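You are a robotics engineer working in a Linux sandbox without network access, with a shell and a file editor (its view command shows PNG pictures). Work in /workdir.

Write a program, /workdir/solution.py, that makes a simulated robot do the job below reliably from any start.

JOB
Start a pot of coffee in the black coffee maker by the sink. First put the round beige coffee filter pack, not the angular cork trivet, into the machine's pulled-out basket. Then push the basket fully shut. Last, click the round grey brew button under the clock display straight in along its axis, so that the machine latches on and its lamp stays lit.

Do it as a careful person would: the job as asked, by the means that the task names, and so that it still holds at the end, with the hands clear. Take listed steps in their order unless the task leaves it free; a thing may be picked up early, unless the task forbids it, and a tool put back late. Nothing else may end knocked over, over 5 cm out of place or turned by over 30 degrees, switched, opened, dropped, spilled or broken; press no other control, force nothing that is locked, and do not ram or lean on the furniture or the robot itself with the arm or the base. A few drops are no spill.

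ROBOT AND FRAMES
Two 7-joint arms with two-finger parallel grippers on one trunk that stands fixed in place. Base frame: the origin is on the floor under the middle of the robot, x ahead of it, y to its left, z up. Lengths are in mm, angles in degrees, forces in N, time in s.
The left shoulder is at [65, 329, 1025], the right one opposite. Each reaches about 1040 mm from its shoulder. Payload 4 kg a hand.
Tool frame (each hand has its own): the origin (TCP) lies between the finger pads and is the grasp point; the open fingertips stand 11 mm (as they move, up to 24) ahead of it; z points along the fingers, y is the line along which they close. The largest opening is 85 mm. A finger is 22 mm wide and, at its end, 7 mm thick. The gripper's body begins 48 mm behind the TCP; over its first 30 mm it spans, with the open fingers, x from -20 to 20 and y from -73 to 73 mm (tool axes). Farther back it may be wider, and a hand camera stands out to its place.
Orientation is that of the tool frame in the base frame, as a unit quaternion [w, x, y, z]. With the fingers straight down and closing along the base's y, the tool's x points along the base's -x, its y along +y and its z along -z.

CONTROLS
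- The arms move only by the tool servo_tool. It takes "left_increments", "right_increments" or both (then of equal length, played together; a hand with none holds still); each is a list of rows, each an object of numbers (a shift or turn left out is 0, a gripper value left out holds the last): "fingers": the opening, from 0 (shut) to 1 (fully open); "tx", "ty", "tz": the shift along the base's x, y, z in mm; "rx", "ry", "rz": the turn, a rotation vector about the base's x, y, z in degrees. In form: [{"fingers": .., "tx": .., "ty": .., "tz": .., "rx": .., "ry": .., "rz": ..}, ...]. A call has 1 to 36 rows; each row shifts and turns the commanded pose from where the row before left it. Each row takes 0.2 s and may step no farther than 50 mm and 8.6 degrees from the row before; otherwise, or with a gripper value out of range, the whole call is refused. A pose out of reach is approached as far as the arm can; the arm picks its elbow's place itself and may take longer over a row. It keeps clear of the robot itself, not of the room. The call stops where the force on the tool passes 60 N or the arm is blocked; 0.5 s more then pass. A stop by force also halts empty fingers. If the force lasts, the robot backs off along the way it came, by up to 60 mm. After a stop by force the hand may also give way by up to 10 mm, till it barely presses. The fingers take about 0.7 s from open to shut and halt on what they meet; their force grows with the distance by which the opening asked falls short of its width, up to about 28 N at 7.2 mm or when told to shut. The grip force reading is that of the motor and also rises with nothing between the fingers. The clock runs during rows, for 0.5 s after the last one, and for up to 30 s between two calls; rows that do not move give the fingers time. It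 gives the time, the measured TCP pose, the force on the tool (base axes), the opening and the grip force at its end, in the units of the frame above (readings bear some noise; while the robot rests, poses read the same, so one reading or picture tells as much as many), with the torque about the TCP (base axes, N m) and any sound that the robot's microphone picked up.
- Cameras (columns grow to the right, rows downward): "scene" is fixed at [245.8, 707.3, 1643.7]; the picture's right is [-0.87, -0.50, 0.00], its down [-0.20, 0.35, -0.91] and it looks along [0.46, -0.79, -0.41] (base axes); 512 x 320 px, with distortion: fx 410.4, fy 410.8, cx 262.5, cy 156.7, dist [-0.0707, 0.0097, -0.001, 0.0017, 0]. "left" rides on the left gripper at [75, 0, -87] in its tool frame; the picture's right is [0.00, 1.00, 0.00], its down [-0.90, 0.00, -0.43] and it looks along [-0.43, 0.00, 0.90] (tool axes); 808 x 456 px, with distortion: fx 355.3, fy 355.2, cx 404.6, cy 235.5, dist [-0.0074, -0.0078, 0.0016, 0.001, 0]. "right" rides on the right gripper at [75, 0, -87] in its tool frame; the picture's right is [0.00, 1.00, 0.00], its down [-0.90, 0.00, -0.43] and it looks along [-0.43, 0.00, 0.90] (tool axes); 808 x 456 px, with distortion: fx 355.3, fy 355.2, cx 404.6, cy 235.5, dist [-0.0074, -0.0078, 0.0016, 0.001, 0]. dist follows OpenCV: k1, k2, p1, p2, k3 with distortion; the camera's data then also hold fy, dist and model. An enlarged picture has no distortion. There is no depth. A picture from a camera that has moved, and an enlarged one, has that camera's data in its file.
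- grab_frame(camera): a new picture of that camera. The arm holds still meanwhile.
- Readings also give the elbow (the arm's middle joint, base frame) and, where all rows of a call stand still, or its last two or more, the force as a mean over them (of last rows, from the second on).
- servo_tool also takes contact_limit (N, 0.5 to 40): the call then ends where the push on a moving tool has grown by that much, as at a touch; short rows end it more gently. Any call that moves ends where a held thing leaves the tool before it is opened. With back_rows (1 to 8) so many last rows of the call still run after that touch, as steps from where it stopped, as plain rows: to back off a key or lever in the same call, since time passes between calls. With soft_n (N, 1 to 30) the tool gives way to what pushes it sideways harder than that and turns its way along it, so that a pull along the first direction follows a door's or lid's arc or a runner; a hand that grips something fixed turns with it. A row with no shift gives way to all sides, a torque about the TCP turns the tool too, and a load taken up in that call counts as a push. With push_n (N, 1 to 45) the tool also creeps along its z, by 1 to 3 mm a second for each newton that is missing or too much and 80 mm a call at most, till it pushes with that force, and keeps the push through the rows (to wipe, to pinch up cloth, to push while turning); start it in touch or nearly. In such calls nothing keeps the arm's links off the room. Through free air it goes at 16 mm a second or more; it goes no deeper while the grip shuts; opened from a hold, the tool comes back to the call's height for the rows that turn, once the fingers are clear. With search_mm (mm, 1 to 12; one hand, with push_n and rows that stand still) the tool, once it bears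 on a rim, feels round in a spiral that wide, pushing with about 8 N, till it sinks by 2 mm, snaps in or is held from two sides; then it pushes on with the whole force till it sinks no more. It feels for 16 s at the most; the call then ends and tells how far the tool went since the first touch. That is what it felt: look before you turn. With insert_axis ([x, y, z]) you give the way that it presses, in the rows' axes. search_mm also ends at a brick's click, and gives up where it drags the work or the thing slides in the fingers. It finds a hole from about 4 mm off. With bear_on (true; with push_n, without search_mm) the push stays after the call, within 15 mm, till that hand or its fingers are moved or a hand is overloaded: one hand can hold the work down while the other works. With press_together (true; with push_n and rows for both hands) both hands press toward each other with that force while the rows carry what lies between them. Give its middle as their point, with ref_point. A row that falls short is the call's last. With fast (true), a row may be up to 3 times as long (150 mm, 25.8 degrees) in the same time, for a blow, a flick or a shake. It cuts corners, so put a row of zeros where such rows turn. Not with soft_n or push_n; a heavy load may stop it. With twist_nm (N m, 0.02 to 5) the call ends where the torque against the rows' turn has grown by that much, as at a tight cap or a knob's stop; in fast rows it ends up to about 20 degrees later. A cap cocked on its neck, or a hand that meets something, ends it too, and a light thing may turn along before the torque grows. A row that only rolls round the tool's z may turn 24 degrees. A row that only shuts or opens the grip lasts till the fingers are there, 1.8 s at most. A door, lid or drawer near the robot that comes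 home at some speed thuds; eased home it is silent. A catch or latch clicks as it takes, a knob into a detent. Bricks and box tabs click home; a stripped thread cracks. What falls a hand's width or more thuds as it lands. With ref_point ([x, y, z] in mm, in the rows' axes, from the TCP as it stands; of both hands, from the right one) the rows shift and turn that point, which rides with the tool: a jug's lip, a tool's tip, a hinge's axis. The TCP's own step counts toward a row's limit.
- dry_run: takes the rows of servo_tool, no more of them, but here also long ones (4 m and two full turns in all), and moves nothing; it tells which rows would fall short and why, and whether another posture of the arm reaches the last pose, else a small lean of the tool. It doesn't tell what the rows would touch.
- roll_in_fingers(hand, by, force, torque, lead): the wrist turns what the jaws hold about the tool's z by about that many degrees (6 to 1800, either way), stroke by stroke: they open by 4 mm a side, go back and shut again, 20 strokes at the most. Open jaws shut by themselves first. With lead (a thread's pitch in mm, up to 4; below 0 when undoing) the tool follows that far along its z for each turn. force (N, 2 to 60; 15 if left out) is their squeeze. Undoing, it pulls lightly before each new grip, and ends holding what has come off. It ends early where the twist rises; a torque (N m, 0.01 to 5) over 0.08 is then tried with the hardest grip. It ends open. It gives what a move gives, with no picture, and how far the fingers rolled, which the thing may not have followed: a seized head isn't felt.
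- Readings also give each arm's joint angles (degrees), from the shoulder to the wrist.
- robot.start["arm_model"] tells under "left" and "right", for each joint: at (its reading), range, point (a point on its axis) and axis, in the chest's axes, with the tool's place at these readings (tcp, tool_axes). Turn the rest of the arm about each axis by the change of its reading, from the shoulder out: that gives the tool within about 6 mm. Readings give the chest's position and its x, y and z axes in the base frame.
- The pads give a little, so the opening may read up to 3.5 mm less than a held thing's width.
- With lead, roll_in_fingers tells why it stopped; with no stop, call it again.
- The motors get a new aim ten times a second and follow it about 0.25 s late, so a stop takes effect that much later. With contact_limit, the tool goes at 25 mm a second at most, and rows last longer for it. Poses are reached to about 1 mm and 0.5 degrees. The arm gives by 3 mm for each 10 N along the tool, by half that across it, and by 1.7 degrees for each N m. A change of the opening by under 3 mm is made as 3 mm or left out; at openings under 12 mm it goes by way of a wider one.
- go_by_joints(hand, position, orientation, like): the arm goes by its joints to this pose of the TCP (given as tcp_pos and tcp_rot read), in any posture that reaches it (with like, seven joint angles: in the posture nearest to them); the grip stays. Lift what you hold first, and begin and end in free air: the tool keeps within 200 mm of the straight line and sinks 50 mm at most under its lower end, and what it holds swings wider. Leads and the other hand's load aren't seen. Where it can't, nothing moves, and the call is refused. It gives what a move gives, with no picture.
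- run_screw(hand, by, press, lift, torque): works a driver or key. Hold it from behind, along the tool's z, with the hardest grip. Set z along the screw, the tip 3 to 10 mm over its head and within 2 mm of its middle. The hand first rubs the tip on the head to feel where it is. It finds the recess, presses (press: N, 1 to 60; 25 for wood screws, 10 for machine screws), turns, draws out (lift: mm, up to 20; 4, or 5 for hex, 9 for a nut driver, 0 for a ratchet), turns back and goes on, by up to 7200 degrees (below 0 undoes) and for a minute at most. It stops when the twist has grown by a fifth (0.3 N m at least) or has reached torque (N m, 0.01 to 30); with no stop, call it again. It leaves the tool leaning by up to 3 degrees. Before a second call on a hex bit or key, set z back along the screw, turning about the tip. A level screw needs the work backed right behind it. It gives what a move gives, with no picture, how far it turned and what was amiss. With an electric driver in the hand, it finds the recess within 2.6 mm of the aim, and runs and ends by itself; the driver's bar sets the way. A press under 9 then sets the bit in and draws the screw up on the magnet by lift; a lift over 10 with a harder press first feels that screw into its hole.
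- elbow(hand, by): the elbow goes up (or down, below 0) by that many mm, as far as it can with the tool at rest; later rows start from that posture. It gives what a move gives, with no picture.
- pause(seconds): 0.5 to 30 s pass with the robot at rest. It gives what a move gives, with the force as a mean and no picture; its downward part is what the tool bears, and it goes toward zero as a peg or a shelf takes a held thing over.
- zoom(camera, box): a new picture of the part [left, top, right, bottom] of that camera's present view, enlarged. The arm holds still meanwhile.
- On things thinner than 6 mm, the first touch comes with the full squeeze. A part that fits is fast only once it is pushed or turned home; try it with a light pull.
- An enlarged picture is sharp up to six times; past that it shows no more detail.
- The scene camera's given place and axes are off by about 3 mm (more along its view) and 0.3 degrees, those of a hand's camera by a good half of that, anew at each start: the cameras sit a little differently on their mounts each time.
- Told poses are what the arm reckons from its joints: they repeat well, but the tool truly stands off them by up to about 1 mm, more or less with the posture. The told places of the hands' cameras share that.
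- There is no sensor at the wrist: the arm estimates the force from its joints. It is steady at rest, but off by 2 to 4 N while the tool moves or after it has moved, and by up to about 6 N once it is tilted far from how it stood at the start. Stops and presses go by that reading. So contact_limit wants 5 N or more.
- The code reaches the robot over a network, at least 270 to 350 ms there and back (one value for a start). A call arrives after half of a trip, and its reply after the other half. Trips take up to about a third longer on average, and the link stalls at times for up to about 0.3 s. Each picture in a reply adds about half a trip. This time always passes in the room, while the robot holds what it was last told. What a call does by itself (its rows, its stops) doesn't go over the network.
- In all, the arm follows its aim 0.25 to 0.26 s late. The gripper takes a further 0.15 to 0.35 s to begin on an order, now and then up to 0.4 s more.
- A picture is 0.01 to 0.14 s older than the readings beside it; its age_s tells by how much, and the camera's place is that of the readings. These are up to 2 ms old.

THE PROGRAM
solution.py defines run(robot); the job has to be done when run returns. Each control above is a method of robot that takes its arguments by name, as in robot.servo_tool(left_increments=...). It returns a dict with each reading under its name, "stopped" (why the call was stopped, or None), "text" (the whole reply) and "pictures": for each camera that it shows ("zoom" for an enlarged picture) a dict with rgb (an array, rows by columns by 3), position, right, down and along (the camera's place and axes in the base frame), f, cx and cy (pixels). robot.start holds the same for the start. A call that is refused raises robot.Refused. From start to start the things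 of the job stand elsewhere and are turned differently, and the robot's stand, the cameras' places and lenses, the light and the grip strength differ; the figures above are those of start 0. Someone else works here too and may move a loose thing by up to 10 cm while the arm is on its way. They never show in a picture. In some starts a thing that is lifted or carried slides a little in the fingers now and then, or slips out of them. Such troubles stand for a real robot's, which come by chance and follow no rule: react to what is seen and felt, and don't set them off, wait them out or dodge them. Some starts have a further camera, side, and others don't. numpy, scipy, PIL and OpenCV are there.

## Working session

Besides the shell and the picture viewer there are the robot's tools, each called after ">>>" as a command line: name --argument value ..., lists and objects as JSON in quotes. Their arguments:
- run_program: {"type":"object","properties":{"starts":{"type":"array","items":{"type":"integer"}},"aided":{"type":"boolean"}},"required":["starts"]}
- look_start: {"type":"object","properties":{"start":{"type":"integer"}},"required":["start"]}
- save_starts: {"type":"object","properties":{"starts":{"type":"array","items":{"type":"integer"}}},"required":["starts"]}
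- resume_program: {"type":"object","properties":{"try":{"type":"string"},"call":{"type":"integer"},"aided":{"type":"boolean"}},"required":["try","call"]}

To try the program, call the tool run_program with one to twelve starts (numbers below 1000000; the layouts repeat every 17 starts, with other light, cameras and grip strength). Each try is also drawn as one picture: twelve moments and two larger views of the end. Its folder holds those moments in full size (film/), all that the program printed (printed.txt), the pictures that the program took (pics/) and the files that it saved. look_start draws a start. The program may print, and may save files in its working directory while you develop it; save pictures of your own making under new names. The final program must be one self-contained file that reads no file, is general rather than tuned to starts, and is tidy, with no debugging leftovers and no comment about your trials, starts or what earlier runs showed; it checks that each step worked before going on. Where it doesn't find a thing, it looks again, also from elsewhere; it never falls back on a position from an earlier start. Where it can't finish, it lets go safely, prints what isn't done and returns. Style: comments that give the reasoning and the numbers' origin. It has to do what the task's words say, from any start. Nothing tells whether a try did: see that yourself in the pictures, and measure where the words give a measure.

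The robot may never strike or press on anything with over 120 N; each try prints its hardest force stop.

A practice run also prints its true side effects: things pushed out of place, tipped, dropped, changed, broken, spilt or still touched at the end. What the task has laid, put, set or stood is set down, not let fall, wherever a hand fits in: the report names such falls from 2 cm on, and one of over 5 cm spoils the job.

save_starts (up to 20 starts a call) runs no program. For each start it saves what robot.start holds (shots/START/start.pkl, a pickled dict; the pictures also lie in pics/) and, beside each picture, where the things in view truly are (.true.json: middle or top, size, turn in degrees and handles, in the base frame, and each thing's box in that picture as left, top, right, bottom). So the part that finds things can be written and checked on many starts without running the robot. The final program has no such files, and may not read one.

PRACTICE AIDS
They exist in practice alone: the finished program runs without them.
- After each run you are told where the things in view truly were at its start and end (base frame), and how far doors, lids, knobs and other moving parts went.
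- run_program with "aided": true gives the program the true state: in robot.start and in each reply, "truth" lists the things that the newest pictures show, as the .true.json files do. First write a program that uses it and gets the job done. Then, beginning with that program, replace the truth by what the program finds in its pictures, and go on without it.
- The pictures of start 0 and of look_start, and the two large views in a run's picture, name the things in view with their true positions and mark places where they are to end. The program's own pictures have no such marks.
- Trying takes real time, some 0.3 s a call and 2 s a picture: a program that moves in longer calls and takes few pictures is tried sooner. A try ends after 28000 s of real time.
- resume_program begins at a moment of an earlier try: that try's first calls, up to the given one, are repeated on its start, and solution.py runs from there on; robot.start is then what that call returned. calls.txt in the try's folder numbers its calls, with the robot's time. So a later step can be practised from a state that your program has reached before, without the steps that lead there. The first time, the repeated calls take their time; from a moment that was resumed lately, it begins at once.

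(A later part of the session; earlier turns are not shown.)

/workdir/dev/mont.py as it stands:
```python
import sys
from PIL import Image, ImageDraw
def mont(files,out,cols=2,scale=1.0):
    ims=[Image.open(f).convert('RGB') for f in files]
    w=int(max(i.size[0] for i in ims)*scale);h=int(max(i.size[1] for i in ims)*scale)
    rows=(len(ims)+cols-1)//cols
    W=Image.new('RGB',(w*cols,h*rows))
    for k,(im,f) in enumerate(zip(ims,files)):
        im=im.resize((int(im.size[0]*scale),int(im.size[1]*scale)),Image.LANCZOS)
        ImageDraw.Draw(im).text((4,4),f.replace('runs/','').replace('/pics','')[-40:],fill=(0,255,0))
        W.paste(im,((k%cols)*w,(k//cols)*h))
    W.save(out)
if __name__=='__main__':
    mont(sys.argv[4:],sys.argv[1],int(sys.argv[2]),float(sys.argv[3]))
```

View /workdir/dev/lamps021.png

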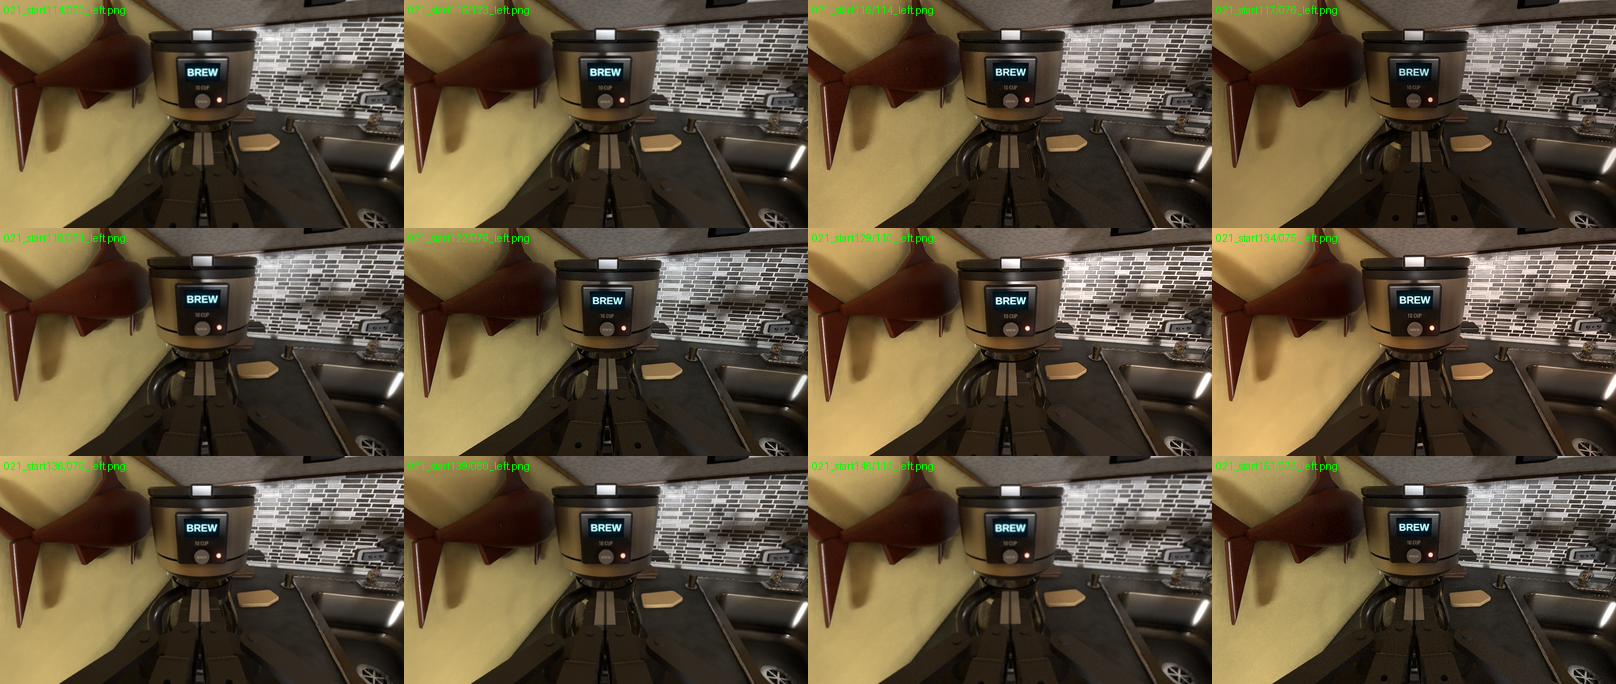

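View /workdir/runs/021_start116/film.png

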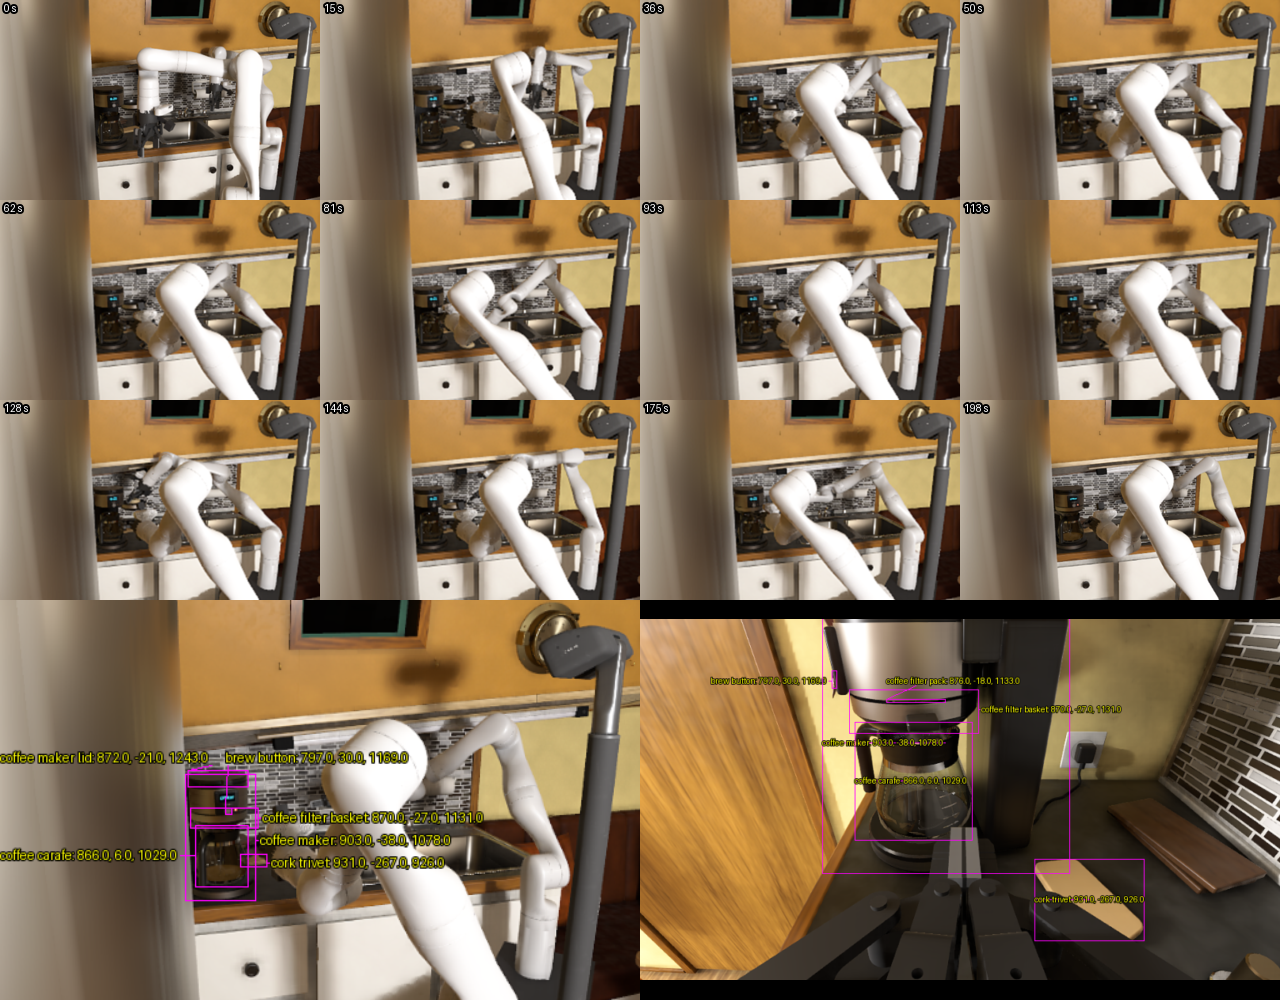

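>>> run_program --starts '[2040,2041,2042,2043,2044,2045,2046,2047,2048,2049,2050,2051]' --aided false

```text
start 2040: the program ran to its end; ended at 138 s after 56 calls; force stops 0; side effects: none; picture: runs/022_start2040/film.png
truly, at the start (base frame, mm): coffee filter pack middle [687.0, -102.0, 931.0], turned 130.0 degrees; coffee filter basket middle [829.0, -109.0, 1131.0], slid to 140.0 (shut 0.0, open 140.0); brew button middle [832.0, 66.0, 1169.0], slid to -0.0 (shut 0.0, open 3.0); tap spout middle [708.0, -589.0, 1002.0], turned to 0.0 degrees (shut 0.0, open 80.0); toilet door middle [573.0, 651.0, 896.0], turned to 0.0 degrees (shut 0.0, open 100.0)
truly, at the end (base frame, mm): coffee filter pack middle [909.0, 16.0, 1133.0], turned 129.0 degrees; coffee filter basket middle [906.0, 9.0, 1131.0], slid to 0.0 (shut 0.0, open 140.0); brew button middle [832.0, 66.0, 1169.0], slid to -0.0 (shut 0.0, open 3.0); cork trivet middle [966.0, -232.0, 926.0], turned -110.0 degrees; coffee maker lid middle [908.0, 15.0, 1243.0], turned to 0.0 degrees (shut 0.0, open 130.0); coffee maker middle [938.0, -3.0, 1078.0], turned -123.0 degrees; coffee carafe middle [902.0, 42.0, 1029.0], turned -73.0 degrees; tap spout middle [708.0, -589.0, 1002.0], turned to 0.0 degrees (shut 0.0, open 80.0); hot tap middle [797.0, -631.0, 969.0], turned to 0.0 degrees (shut 0.0, open 120.0)
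truly, parts that move: coffee filter basket slides from 0 (shut) to 140 (open) mm: 140 at the start, -0 to 140 on the way, 0 at the end; brew button slides from 0 (shut) to 3 (open) mm: -0 at the start, -0 to 2 on the way, -0 at the end; tap spout turns from 0 (shut) to 80 (open) degrees: 0 at the start, 0 to 0 on the way, 0 at the end; toilet door turns from 0 (shut) to 100 (open) degrees: 0 at the start, 0 to 0 on the way, 0 at the end; coffee maker lid turns from 0 (shut) to 130 (open) degrees: 0 at the start, 0 to 0 on the way, 0 at the end; top sink drawer slides from 0 (shut) to 352 (open) mm: 0 at the start, 0 to 0 on the way, 0 at the end; hot tap turns from 0 (shut) to 120 (open) degrees: 0 at the start, 0 to 0 on the way, 0 at the end
The pack is in the basket, the basket is shut and the lamp is lit.

start 2041: the program ran to its end; ended at 150 s after 62 calls; force stops 0; side effects: none; picture: runs/022_start2041/film.png
truly, at the start (base frame, mm): coffee filter pack middle [712.0, -41.0, 931.0], turned -140.0 degrees; coffee filter basket middle [829.0, -109.0, 1131.0], slid to 140.0 (shut 0.0, open 140.0); tap spout middle [708.0, -589.0, 1002.0], turned to 0.0 degrees (shut 0.0, open 80.0); toilet door middle [573.0, 651.0, 896.0], turned to 0.0 degrees (shut 0.0, open 100.0)
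truly, at the end (base frame, mm): coffee filter pack middle [911.0, 11.0, 1133.0], turned -138.0 degrees; coffee filter basket middle [906.0, 9.0, 1131.0], slid to 0.0 (shut 0.0, open 140.0); brew button middle [832.0, 66.0, 1169.0], slid to -0.0 (shut 0.0, open 3.0); cork trivet middle [966.0, -232.0, 926.0], turned -110.0 degrees; coffee maker lid middle [907.0, 15.0, 1243.0], turned to 0.0 degrees (shut 0.0, open 130.0); coffee maker middle [938.0, -3.0, 1078.0], turned -123.0 degrees; coffee carafe middle [902.0, 42.0, 1029.0], turned -73.0 degrees; tap spout middle [708.0, -589.0, 1002.0], turned to 0.0 degrees (shut 0.0, open 80.0); hot tap middle [797.0, -631.0, 969.0], turned to 0.0 degrees (shut 0.0, open 120.0)
truly, parts that move: coffee filter basket slides from 0 (shut) to 140 (open) mm: 140 at the start, -0 to 140 on the way, 0 at the end; tap spout turns from 0 (shut) to 80 (open) degrees: 0 at the start, 0 to 0 on the way, 0 at the end; toilet door turns from 0 (shut) to 100 (open) degrees: 0 at the start, 0 to 0 on the way, 0 at the end; coffee maker lid turns from 0 (shut) to 130 (open) degrees: 0 at the start, 0 to 0 on the way, 0 at the end; brew button slides from 0 (shut) to 3 (open) mm: -0 at the start, -0 to 2.5 on the way, -0 at the end; top sink drawer slides from 0 (shut) to 352 (open) mm: 0 at the start, 0 to 0 on the way, 0 at the end; hot tap turns from 0 (shut) to 120 (open) degrees: 0 at the start, 0 to 0 on the way, 0 at the end
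The pack is in the basket, the basket is shut and the lamp is lit.

start 2042: the program ran to its end; ended at 139 s after 58 calls; force stops 0; side effects: none; picture: runs/022_start2042/film.png
truly, at the start (base frame, mm): coffee filter pack middle [763.0, -175.0, 930.0], turned 136.0 degrees; inside of the coffee filter basket top [834.0, -102.0, 1124.0], turned -123.0 degrees; coffee filter basket middle [829.0, -109.0, 1131.0], slid to 140.0 (shut 0.0, open 140.0); tap spout middle [708.0, -589.0, 1002.0], turned to 0.0 degrees (shut 0.0, open 80.0); toilet door middle [573.0, 651.0, 896.0], turned to 0.0 degrees (shut 0.0, open 100.0)
truly, at the end (base frame, mm): coffee filter pack middle [912.0, 18.0, 1133.0], turned 136.0 degrees; coffee filter basket middle [906.0, 9.0, 1131.0], slid to 0.0 (shut 0.0, open 140.0); brew button middle [832.0, 66.0, 1169.0], slid to -0.0 (shut 0.0, open 3.0); cork trivet middle [966.0, -232.0, 926.0], turned -110.0 degrees; coffee maker lid middle [908.0, 15.0, 1243.0], turned to 0.0 degrees (shut 0.0, open 130.0); coffee maker middle [938.0, -3.0, 1078.0], turned -123.0 degrees; coffee carafe middle [902.0, 42.0, 1029.0], turned -73.0 degrees; tap spout middle [708.0, -589.0, 1002.0], turned to 0.0 degrees (shut 0.0, open 80.0); hot tap middle [797.0, -631.0, 969.0], turned to 0.0 degrees (shut 0.0, open 120.0)
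truly, parts that move: coffee filter basket slides from 0 (shut) to 140 (open) mm: 140 at the start, -0 to 140 on the way, 0 at the end; tap spout turns from 0 (shut) to 80 (open) degrees: 0 at the start, 0 to 0 on the way, 0 at the end; toilet door turns from 0 (shut) to 100 (open) degrees: 0 at the start, 0 to 0 on the way, 0 at the end; coffee maker lid turns from 0 (shut) to 130 (open) degrees: 0 at the start, 0 to 0 on the way, 0 at the end; brew button slides from 0 (shut) to 3 (open) mm: -0 at the start, -0 to 2.1 on the way, -0 at the end; top sink drawer slides from 0 (shut) to 352 (open) mm: 0 at the start, 0 to 0 on the way, 0 at the end; hot tap turns from 0 (shut) to 120 (open) degrees: 0 at the start, 0 to 0 on the way, 0 at the end
The pack is in the basket, the basket is shut and the lamp is lit.

start 2043: the program ran to its end; ended at 136 s after 62 calls; force stops 0; side effects: none; picture: runs/022_start2043/film.png
truly, at the start (base frame, mm): coffee filter pack middle [647.0, -176.0, 933.0], turned -133.0 degrees; inside of the coffee filter basket top [834.0, -173.0, 1124.0], turned -123.0 degrees; coffee filter basket middle [829.0, -179.0, 1131.0], slid to 140.0 (shut 0.0, open 140.0); brew button middle [832.0, -5.0, 1169.0], slid to -0.0 (shut 0.0, open 3.0); toilet door middle [573.0, 580.0, 896.0], turned to 0.0 degrees (shut 0.0, open 100.0)
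truly, at the end (base frame, mm): coffee filter pack middle [912.0, -55.0, 1133.0], turned -138.0 degrees; coffee filter basket middle [906.0, -62.0, 1131.0], slid to 0.0 (shut 0.0, open 140.0); brew button middle [832.0, -5.0, 1169.0], slid to -0.0 (shut 0.0, open 3.0); cork trivet middle [966.0, -302.0, 926.0], turned -110.0 degrees; coffee maker lid middle [907.0, -56.0, 1243.0], turned to 0.0 degrees (shut 0.0, open 130.0); coffee maker middle [938.0, -74.0, 1078.0], turned -123.0 degrees; coffee carafe middle [902.0, -29.0, 1029.0], turned -73.0 degrees; tap spout middle [708.0, -660.0, 1002.0], turned to 0.0 degrees (shut 0.0, open 80.0); hot tap middle [797.0, -702.0, 969.0], turned to 0.0 degrees (shut 0.0, open 120.0)
truly, parts that move: coffee filter basket slides from 0 (shut) to 140 (open) mm: 140 at the start, -0 to 140 on the way, 0 at the end; brew button slides from 0 (shut) to 3 (open) mm: -0 at the start, -0 to 2.2 on the way, -0 at the end; toilet door turns from 0 (shut) to 100 (open) degrees: 0 at the start, 0 to 0 on the way, 0 at the end; coffee maker lid turns from 0 (shut) to 130 (open) degrees: 0 at the start, 0 to 0 on the way, 0 at the end; top sink drawer slides from 0 (shut) to 352 (open) mm: 0 at the start, 0 to 0 on the way, 0 at the end; tap spout turns from 0 (shut) to 80 (open) degrees: 0 at the start, 0 to 0 on the way, 0 at the end; hot tap turns from 0 (shut) to 120 (open) degrees: 0 at the start, 0 to 0 on the way, 0 at the end
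The pack is in the basket, the basket is shut and the lamp is lit.

start 2044: the program ran to its end; ended at 150 s after 68 calls; force stops 0; side effects: none; picture: runs/022_start2044/film.png
truly, at the start (base frame, mm): coffee filter pack middle [694.0, -95.0, 930.0], turned 125.0 degrees; inside of the coffee filter basket top [834.0, -102.0, 1124.0], turned -123.0 degrees; coffee filter basket middle [829.0, -109.0, 1131.0], slid to 140.0 (shut 0.0, open 140.0); brew button middle [832.0, 66.0, 1169.0], slid to -0.0 (shut 0.0, open 3.0); tap spout middle [708.0, -589.0, 1002.0], turned to 0.0 degrees (shut 0.0, open 80.0); toilet door middle [573.0, 651.0, 896.0], turned to 0.0 degrees (shut 0.0, open 100.0); hot tap middle [797.0, -631.0, 969.0], turned to 0.0 degrees (shut 0.0, open 120.0)
truly, at the end (base frame, mm): coffee filter pack middle [908.0, 19.0, 1133.0], turned 140.0 degrees; coffee filter basket middle [906.0, 9.0, 1131.0], slid to 0.0 (shut 0.0, open 140.0); brew button middle [832.0, 66.0, 1169.0], slid to -0.0 (shut 0.0, open 3.0); cork trivet middle [966.0, -232.0, 926.0], turned -110.0 degrees; coffee maker lid middle [908.0, 15.0, 1243.0], turned to 0.0 degrees (shut 0.0, open 130.0); coffee maker middle [938.0, -3.0, 1078.0], turned -123.0 degrees; coffee carafe middle [902.0, 42.0, 1029.0], turned -73.0 degrees; tap spout middle [708.0, -589.0, 1002.0], turned to 0.0 degrees (shut 0.0, open 80.0); hot tap middle [797.0, -631.0, 969.0], turned to 0.0 degrees (shut 0.0, open 120.0)
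truly, parts that move: coffee filter basket slides from 0 (shut) to 140 (open) mm: 140 at the start, -0 to 140 on the way, 0 at the end; brew button slides from 0 (shut) to 3 (open) mm: -0 at the start, -0 to 2.5 on the way, -0 at the end; tap spout turns from 0 (shut) to 80 (open) degrees: 0 at the start, 0 to 0 on the way, 0 at the end; toilet door turns from 0 (shut) to 100 (open) degrees: 0 at the start, 0 to 0 on the way, 0 at the end; hot tap turns from 0 (shut) to 120 (open) degrees: 0 at the start, 0 to 0 on the way, 0 at the end; coffee maker lid turns from 0 (shut) to 130 (open) degrees: 0 at the start, 0 to 0 on the way, 0 at the end; top sink drawer slides from 0 (shut) to 352 (open) mm: 0 at the start, 0 to 0 on the way, 0 at the end
Trying again: the pack is no longer where it was.
The pack is in the basket, the basket is shut and the lamp is lit.

start 2045: the program ran to its end; ended at 141 s after 58 calls; force stops 0; side effects: none; picture: runs/022_start2045/film.png
truly, at the start (base frame, mm): coffee filter pack middle [757.0, -229.0, 930.0], turned 24.0 degrees; inside of the coffee filter basket top [798.0, -138.0, 1124.0], turned -123.0 degrees; coffee filter basket middle [794.0, -144.0, 1131.0], slid to 140.0 (shut 0.0, open 140.0); toilet door middle [537.0, 615.0, 896.0], turned to 0.0 degrees (shut 0.0, open 100.0)
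truly, at the end (base frame, mm): coffee filter pack middle [873.0, -18.0, 1133.0], turned 27.0 degrees; coffee filter basket middle [870.0, -27.0, 1131.0], slid to 0.0 (shut 0.0, open 140.0); brew button middle [797.0, 30.0, 1169.0], slid to -0.0 (shut 0.0, open 3.0); cork trivet middle [931.0, -267.0, 926.0], turned -110.0 degrees; coffee maker lid middle [872.0, -21.0, 1243.0], turned to 0.0 degrees (shut 0.0, open 130.0); coffee maker middle [903.0, -38.0, 1078.0], turned -123.0 degrees; coffee carafe middle [866.0, 6.0, 1029.0], turned -73.0 degrees; tap spout middle [673.0, -624.0, 1002.0], turned to 0.0 degrees (shut 0.0, open 80.0); hot tap middle [762.0, -667.0, 969.0], turned to 0.0 degrees (shut 0.0, open 120.0)
truly, parts that move: coffee filter basket slides from 0 (shut) to 140 (open) mm: 140 at the start, -0 to 140 on the way, 0 at the end; toilet door turns from 0 (shut) to 100 (open) degrees: 0 at the start, 0 to 0 on the way, 0 at the end; coffee maker lid turns from 0 (shut) to 130 (open) degrees: 0 at the start, 0 to 0 on the way, 0 at the end; brew button slides from 0 (shut) to 3 (open) mm: -0 at the start, -0 to 2.4 on the way, -0 at the end; tap spout turns from 0 (shut) to 80 (open) degrees: 0 at the start, 0 to 0 on the way, 0 at the end; top sink drawer slides from 0 (shut) to 352 (open) mm: 0 at the start, 0 to 0 on the way, 0 at the end; hot tap turns from 0 (shut) to 120 (open) degrees: 0 at the start, 0 to 0 on the way, 0 at the end
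The pack is in the basket, the basket is shut and the lamp is lit.

start 2046: the program ran to its end; ended at 136 s after 58 calls; force stops 0; side effects: none; picture: runs/022_start2046/film.png
truly, at the start (base frame, mm): coffee filter pack middle [780.0, -145.0, 930.0], turned 24.0 degrees; coffee filter basket middle [865.0, -144.0, 1131.0], slid to 140.0 (shut 0.0, open 140.0); brew button middle [868.0, 30.0, 1169.0], slid to -0.0 (shut 0.0, open 3.0); tap spout middle [744.0, -624.0, 1002.0], turned to 0.0 degrees (shut 0.0, open 80.0); toilet door middle [608.0, 615.0, 896.0], turned to 0.0 degrees (shut 0.0, open 100.0)
truly, at the end (base frame, mm): coffee filter pack middle [950.0, -21.0, 1133.0], turned 25.0 degrees; coffee filter basket middle [941.0, -26.0, 1131.0], slid to 0.0 (shut 0.0, open 140.0); brew button middle [868.0, 31.0, 1169.0], slid to -0.0 (shut 0.0, open 3.0); cork trivet middle [1002.0, -267.0, 926.0], turned -110.0 degrees; coffee maker lid middle [943.0, -21.0, 1243.0], turned to 0.0 degrees (shut 0.0, open 130.0); coffee maker middle [973.0, -38.0, 1078.0], turned -123.0 degrees; coffee carafe middle [937.0, 6.0, 1029.0], turned -73.0 degrees; tap spout middle [744.0, -624.0, 1002.0], turned to 0.0 degrees (shut 0.0, open 80.0); hot tap middle [832.0, -667.0, 969.0], turned to 0.0 degrees (shut 0.0, open 120.0)
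truly, parts that move: coffee filter basket slides from 0 (shut) to 140 (open) mm: 140 at the start, -0 to 140 on the way, 0 at the end; brew button slides from 0 (shut) to 3 (open) mm: -0 at the start, -0 to 2.2 on the way, -0 at the end; tap spout turns from 0 (shut) to 80 (open) degrees: 0 at the start, 0 to 0 on the way, 0 at the end; toilet door turns from 0 (shut) to 100 (open) degrees: 0 at the start, 0 to 0 on the way, 0 at the end; coffee maker lid turns from 0 (shut) to 130 (open) degrees: 0 at the start, 0 to 0 on the way, 0 at the end; top sink drawer slides from 0 (shut) to 352 (open) mm: 0 at the start, 0 to 0 on the way, 0 at the end; hot tap turns from 0 (shut) to 120 (open) degrees: 0 at the start, 0 to 0 on the way, 0 at the end
The pack is in the basket, the basket is shut and the lamp is lit.

start 2047: the program ran to its end; ended at 134 s after 58 calls; force stops 0; side effects: none; picture: runs/022_start2047/film.png
truly, at the start (base frame, mm): coffee filter pack middle [721.0, -120.0, 931.0], turned -123.0 degrees; coffee filter basket middle [865.0, -144.0, 1131.0], slid to 140.0 (shut 0.0, open 140.0); tap spout middle [744.0, -624.0, 1002.0], turned to 0.0 degrees (shut 0.0, open 80.0); toilet door middle [608.0, 615.0, 896.0], turned to 0.0 degrees (shut 0.0, open 100.0)
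truly, at the end (base frame, mm): coffee filter pack middle [945.0, -19.0, 1133.0], turned -123.0 degrees; coffee filter basket middle [941.0, -27.0, 1131.0], slid to 0.0 (shut 0.0, open 140.0); brew button middle [868.0, 30.0, 1169.0], slid to -0.0 (shut 0.0, open 3.0); cork trivet middle [1002.0, -267.0, 926.0], turned -110.0 degrees; coffee maker lid middle [943.0, -21.0, 1243.0], turned to 0.0 degrees (shut 0.0, open 130.0); coffee maker middle [973.0, -38.0, 1078.0], turned -123.0 degrees; coffee carafe middle [937.0, 6.0, 1029.0], turned -73.0 degrees; tap spout middle [744.0, -624.0, 1002.0], turned to 0.0 degrees (shut 0.0, open 80.0); hot tap middle [832.0, -667.0, 969.0], turned to 0.0 degrees (shut 0.0, open 120.0)
truly, parts that move: coffee filter basket slides from 0 (shut) to 140 (open) mm: 140 at the start, -0 to 140 on the way, 0 at the end; tap spout turns from 0 (shut) to 80 (open) degrees: 0 at the start, 0 to 0 on the way, 0 at the end; toilet door turns from 0 (shut) to 100 (open) degrees: 0 at the start, 0 to 0 on the way, 0 at the end; brew button slides from 0 (shut) to 3 (open) mm: -0 at the start, -0 to 2.4 on the way, -0 at the end; coffee maker lid turns from 0 (shut) to 130 (open) degrees: 0 at the start, 0 to 0 on the way, 0 at the end; top sink drawer slides from 0 (shut) to 352 (open) mm: 0 at the start, 0 to 0 on the way, 0 at the end; hot tap turns from 0 (shut) to 120 (open) degrees: 0 at the start, 0 to 0 on the way, 0 at the end
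The pack is in the basket, the basket is shut and the lamp is lit.

start 2048: the program ran to its end; ended at 165 s after 72 calls; force stops 0; side effects: none; picture: runs/022_start2048/film.png
truly, at the start (base frame, mm): coffee filter pack middle [740.0, -127.0, 930.0], turned 179.0 degrees; inside of the coffee filter basket top [834.0, -102.0, 1124.0], turned -123.0 degrees; coffee filter basket middle [829.0, -109.0, 1131.0], slid to 140.0 (shut 0.0, open 140.0); brew button middle [832.0, 66.0, 1169.0], slid to -0.0 (shut 0.0, open 3.0); tap spout middle [708.0, -589.0, 1002.0], turned to 0.0 degrees (shut 0.0, open 80.0); toilet door middle [573.0, 651.0, 896.0], turned to 0.0 degrees (shut 0.0, open 100.0)
truly, at the end (base frame, mm): coffee filter pack middle [911.0, 12.0, 1133.0], turned -172.0 degrees; coffee filter basket middle [906.0, 9.0, 1131.0], slid to 0.0 (shut 0.0, open 140.0); brew button middle [832.0, 66.0, 1169.0], slid to -0.0 (shut 0.0, open 3.0); cork trivet middle [966.0, -232.0, 926.0], turned -110.0 degrees; coffee maker lid middle [907.0, 15.0, 1243.0], turned to 0.0 degrees (shut 0.0, open 130.0); coffee maker middle [938.0, -3.0, 1078.0], turned -123.0 degrees; coffee carafe middle [902.0, 42.0, 1029.0], turned -73.0 degrees; tap spout middle [708.0, -589.0, 1002.0], turned to 0.0 degrees (shut 0.0, open 80.0); hot tap middle [797.0, -631.0, 969.0], turned to 0.0 degrees (shut 0.0, open 120.0)
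truly, parts that move: coffee filter basket slides from 0 (shut) to 140 (open) mm: 140 at the start, -0 to 140 on the way, 0 at the end; brew button slides from 0 (shut) to 3 (open) mm: -0 at the start, -0 to 2.1 on the way, -0 at the end; tap spout turns from 0 (shut) to 80 (open) degrees: 0 at the start, 0 to 0 on the way, 0 at the end; toilet door turns from 0 (shut) to 100 (open) degrees: 0 at the start, 0 to 0 on the way, 0 at the end; coffee maker lid turns from 0 (shut) to 130 (open) degrees: 0 at the start, 0 to 0 on the way, 0 at the end; top sink drawer slides from 0 (shut) to 352 (open) mm: 0 at the start, 0 to 0 on the way, 0 at the end; hot tap turns from 0 (shut) to 120 (open) degrees: 0 at the start, 0 to 0 on the way, 0 at the end
Trying again: the pack is no longer where it was.
The pack is in the basket, the basket is shut and the lamp is lit.

start 2049: the program ran to its end; ended at 157 s after 72 calls; force stops 0; side effects: none; picture: runs/022_start2049/film.png
truly, at the start (base frame, mm): coffee filter pack middle [716.0, -128.0, 931.0], turned -44.0 degrees; inside of the coffee filter basket top [834.0, -173.0, 1124.0], turned -123.0 degrees; coffee filter basket middle [829.0, -179.0, 1131.0], slid to 140.0 (shut 0.0, open 140.0); brew button middle [832.0, -5.0, 1169.0], slid to -0.0 (shut 0.0, open 3.0); toilet door middle [573.0, 580.0, 896.0], turned to 0.0 degrees (shut 0.0, open 100.0)
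truly, at the end (base frame, mm): coffee filter pack middle [910.0, -56.0, 1133.0], turned -29.0 degrees; coffee filter basket middle [906.0, -62.0, 1131.0], slid to 0.0 (shut 0.0, open 140.0); brew button middle [832.0, -5.0, 1169.0], slid to -0.0 (shut 0.0, open 3.0); cork trivet middle [966.0, -302.0, 926.0], turned -110.0 degrees; coffee maker lid middle [907.0, -56.0, 1243.0], turned to 0.0 degrees (shut 0.0, open 130.0); coffee maker middle [938.0, -74.0, 1078.0], turned -123.0 degrees; coffee carafe middle [902.0, -29.0, 1029.0], turned -73.0 degrees; tap spout middle [708.0, -660.0, 1002.0], turned to 0.0 degrees (shut 0.0, open 80.0); hot tap middle [797.0, -702.0, 969.0], turned to 0.0 degrees (shut 0.0, open 120.0)
truly, parts that move: coffee filter basket slides from 0 (shut) to 140 (open) mm: 140 at the start, -0 to 140 on the way, 0 at the end; brew button slides from 0 (shut) to 3 (open) mm: -0 at the start, -0 to 2.5 on the way, -0 at the end; toilet door turns from 0 (shut) to 100 (open) degrees: 0 at the start, 0 to 0 on the way, 0 at the end; coffee maker lid turns from 0 (shut) to 130 (open) degrees: 0 at the start, 0 to 0 on the way, 0 at the end; top sink drawer slides from 0 (shut) to 352 (open) mm: 0 at the start, 0 to 0 on the way, 0 at the end; tap spout turns from 0 (shut) to 80 (open) degrees: 0 at the start, 0 to 0 on the way, 0 at the end; hot tap turns from 0 (shut) to 120 (open) degrees: 0 at the start, 0 to 0 on the way, 0 at the end
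Trying again: the pack is no longer where it was.
The pack is in the basket, the basket is shut and the lamp is lit.

start 2050: the program ran to its end; ended at 233 s after 102 calls; force stops 0; side effects: none; picture: runs/022_start2050/film.png
truly, at the start (base frame, mm): coffee filter pack middle [819.0, -198.0, 930.0], turned 59.0 degrees; inside of the coffee filter basket top [834.0, -102.0, 1124.0], turned -123.0 degrees; coffee filter basket middle [829.0, -109.0, 1131.0], slid to 140.0 (shut 0.0, open 140.0); tap spout middle [708.0, -589.0, 1002.0], turned to 0.0 degrees (shut 0.0, open 80.0); toilet door middle [573.0, 651.0, 896.0], turned to 0.0 degrees (shut 0.0, open 100.0)
truly, at the end (base frame, mm): coffee filter pack middle [911.0, 15.0, 1133.0], turned 41.0 degrees; coffee filter basket middle [906.0, 9.0, 1131.0], slid to 0.0 (shut 0.0, open 140.0); brew button middle [832.0, 66.0, 1169.0], slid to -0.0 (shut 0.0, open 3.0); cork trivet middle [966.0, -232.0, 926.0], turned -110.0 degrees; coffee maker lid middle [907.0, 15.0, 1243.0], turned to 0.0 degrees (shut 0.0, open 130.0); coffee maker middle [938.0, -3.0, 1078.0], turned -123.0 degrees; coffee carafe middle [902.0, 42.0, 1029.0], turned -73.0 degrees; tap spout middle [708.0, -589.0, 1002.0], turned to 0.0 degrees (shut 0.0, open 80.0); hot tap middle [797.0, -631.0, 969.0], turned to 0.0 degrees (shut 0.0, open 120.0)
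truly, parts that move: coffee filter basket slides from 0 (shut) to 140 (open) mm: 140 at the start, -0 to 140 on the way, 0 at the end; tap spout turns from 0 (shut) to 80 (open) degrees: 0 at the start, 0 to 0 on the way, 0 at the end; toilet door turns from 0 (shut) to 100 (open) degrees: 0 at the start, 0 to 0 on the way, 0 at the end; coffee maker lid turns from 0 (shut) to 130 (open) degrees: 0 at the start, 0 to 0 on the way, 0 at the end; brew button slides from 0 (shut) to 3 (open) mm: -0 at the start, -0 to 2.3 on the way, -0 at the end; top sink drawer slides from 0 (shut) to 352 (open) mm: 0 at the start, 0 to 0 on the way, 0 at the end; hot tap turns from 0 (shut) to 120 (open) degrees: 0 at the start, 0 to 0 on the way, 0 at the end
Trying again: the pack is no longer where it was.
Trying again: the hand is too flat for the basket and has to take the pack anew.
The pack is in the basket, the basket is shut and the lamp is lit.

start 2051: the program ran to its end; ended at 156 s after 72 calls; force stops 0; side effects: none; picture: runs/022_start2051/film.png
truly, at the start (base frame, mm): coffee filter pack middle [706.0, -96.0, 930.0], turned 62.0 degrees; inside of the coffee filter basket top [834.0, -102.0, 1124.0], turned -123.0 degrees; coffee filter basket middle [829.0, -109.0, 1131.0], slid to 140.0 (shut 0.0, open 140.0); brew button middle [832.0, 66.0, 1169.0], slid to -0.0 (shut 0.0, open 3.0); tap spout middle [708.0, -589.0, 1002.0], turned to 0.0 degrees (shut 0.0, open 80.0); toilet door middle [573.0, 651.0, 896.0], turned to 0.0 degrees (shut 0.0, open 100.0)
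truly, at the end (base frame, mm): coffee filter pack middle [911.0, 16.0, 1133.0], turned 76.0 degrees; coffee filter basket middle [906.0, 9.0, 1131.0], slid to 0.0 (shut 0.0, open 140.0); brew button middle [832.0, 66.0, 1169.0], slid to -0.0 (shut 0.0, open 3.0); cork trivet middle [966.0, -232.0, 926.0], turned -110.0 degrees; coffee maker lid middle [907.0, 15.0, 1243.0], turned to 0.0 degrees (shut 0.0, open 130.0); coffee maker middle [938.0, -3.0, 1078.0], turned -123.0 degrees; coffee carafe middle [902.0, 42.0, 1029.0], turned -73.0 degrees; tap spout middle [708.0, -589.0, 1002.0], turned to 0.0 degrees (shut 0.0, open 80.0); hot tap middle [797.0, -631.0, 969.0], turned to 0.0 degrees (shut 0.0, open 120.0)
truly, parts that move: coffee filter basket slides from 0 (shut) to 140 (open) mm: 140 at the start, -0 to 140 on the way, 0 at the end; brew button slides from 0 (shut) to 3 (open) mm: -0 at the start, -0 to 2.1 on the way, -0 at the end; tap spout turns from 0 (shut) to 80 (open) degrees: 0 at the start, 0 to 0 on the way, 0 at the end; toilet door turns from 0 (shut) to 100 (open) degrees: 0 at the start, 0 to 0 on the way, 0 at the end; coffee maker lid turns from 0 (shut) to 130 (open) degrees: 0 at the start, 0 to 0 on the way, 0 at the end; top sink drawer slides from 0 (shut) to 352 (open) mm: 0 at the start, 0 to 0 on the way, 0 at the end; hot tap turns from 0 (shut) to 120 (open) degrees: 0 at the start, 0 to 0 on the way, 0 at the end
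Trying again: the pack is no longer where it was.
The pack is in the basket, the basket is shut and the lamp is lit.
```

```bash
cd /workdir && cmp solution.py runs/022_start2040/solution.py && python dev/mont.py dev/lamps022.png 4 0.5 $(for d in runs/022_*; do ls $d/pics/*_left.png | tail -1; done); ls runs/022_start2050/film; tail -12 runs/022_start2050/calls.txt | cut -c1-200; for d in runs/022_*; do echo $d; cat $d/printed.txt; done
```

```text
00_0s.png
01_23s.png
02_40s.png
03_62s.png
04_77s.png
05_94s.png
06_107s.png
07_127s.png
08_143s.png
09_172s.png
10_198s.png
11_233s.png
91 208.8 s servo_tool
92 209.2 s grab_frame
93 211.9 s servo_tool
94 214.1 s servo_tool
95 216.8 s servo_tool
96 222.8 s servo_tool
97 225.3 s servo_tool
98 226.9 s servo_tool
99 227.3 s grab_frame
100 230.3 s pause
101 230.7 s grab_frame
102 233.0 s servo_tool
runs/022_start2040
The pack is in the basket, the basket is shut and the lamp is lit.
runs/022_start2041
The pack is in the basket, the basket is shut and the lamp is lit.
runs/022_start2042
The pack is in the basket, the basket is shut and the lamp is lit.
runs/022_start2043
The pack is in the basket, the basket is shut and the lamp is lit.
runs/022_start2044
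Trying again: the pack is no longer where it was.
The pack is in the basket, the basket is shut and the lamp is lit.
runs/022_start2045
The pack is in the basket, the basket is shut and the lamp is lit.
runs/022_start2046
The pack is in the basket, the basket is shut and the lamp is lit.
runs/022_start2047
The pack is in the basket, the basket is shut and the lamp is lit.
runs/022_start2048
Trying again: the pack is no longer where it was.
The pack is in the basket, the basket is shut and the lamp is lit.
runs/022_start2049
Trying again: the pack is no longer where it was.
The pack is in the basket, the basket is shut and the lamp is lit.
runs/022_start2050
Trying again: the pack is no longer where it was.
Trying again: the hand is too flat for the basket and has to take the pack anew.
The pack is in the basket, the basket is shut and the lamp is lit.
runs/022_start2051
Trying again: the pack is no longer where it was.
The pack is in the basket, the basket is shut and the lamp is lit.
```

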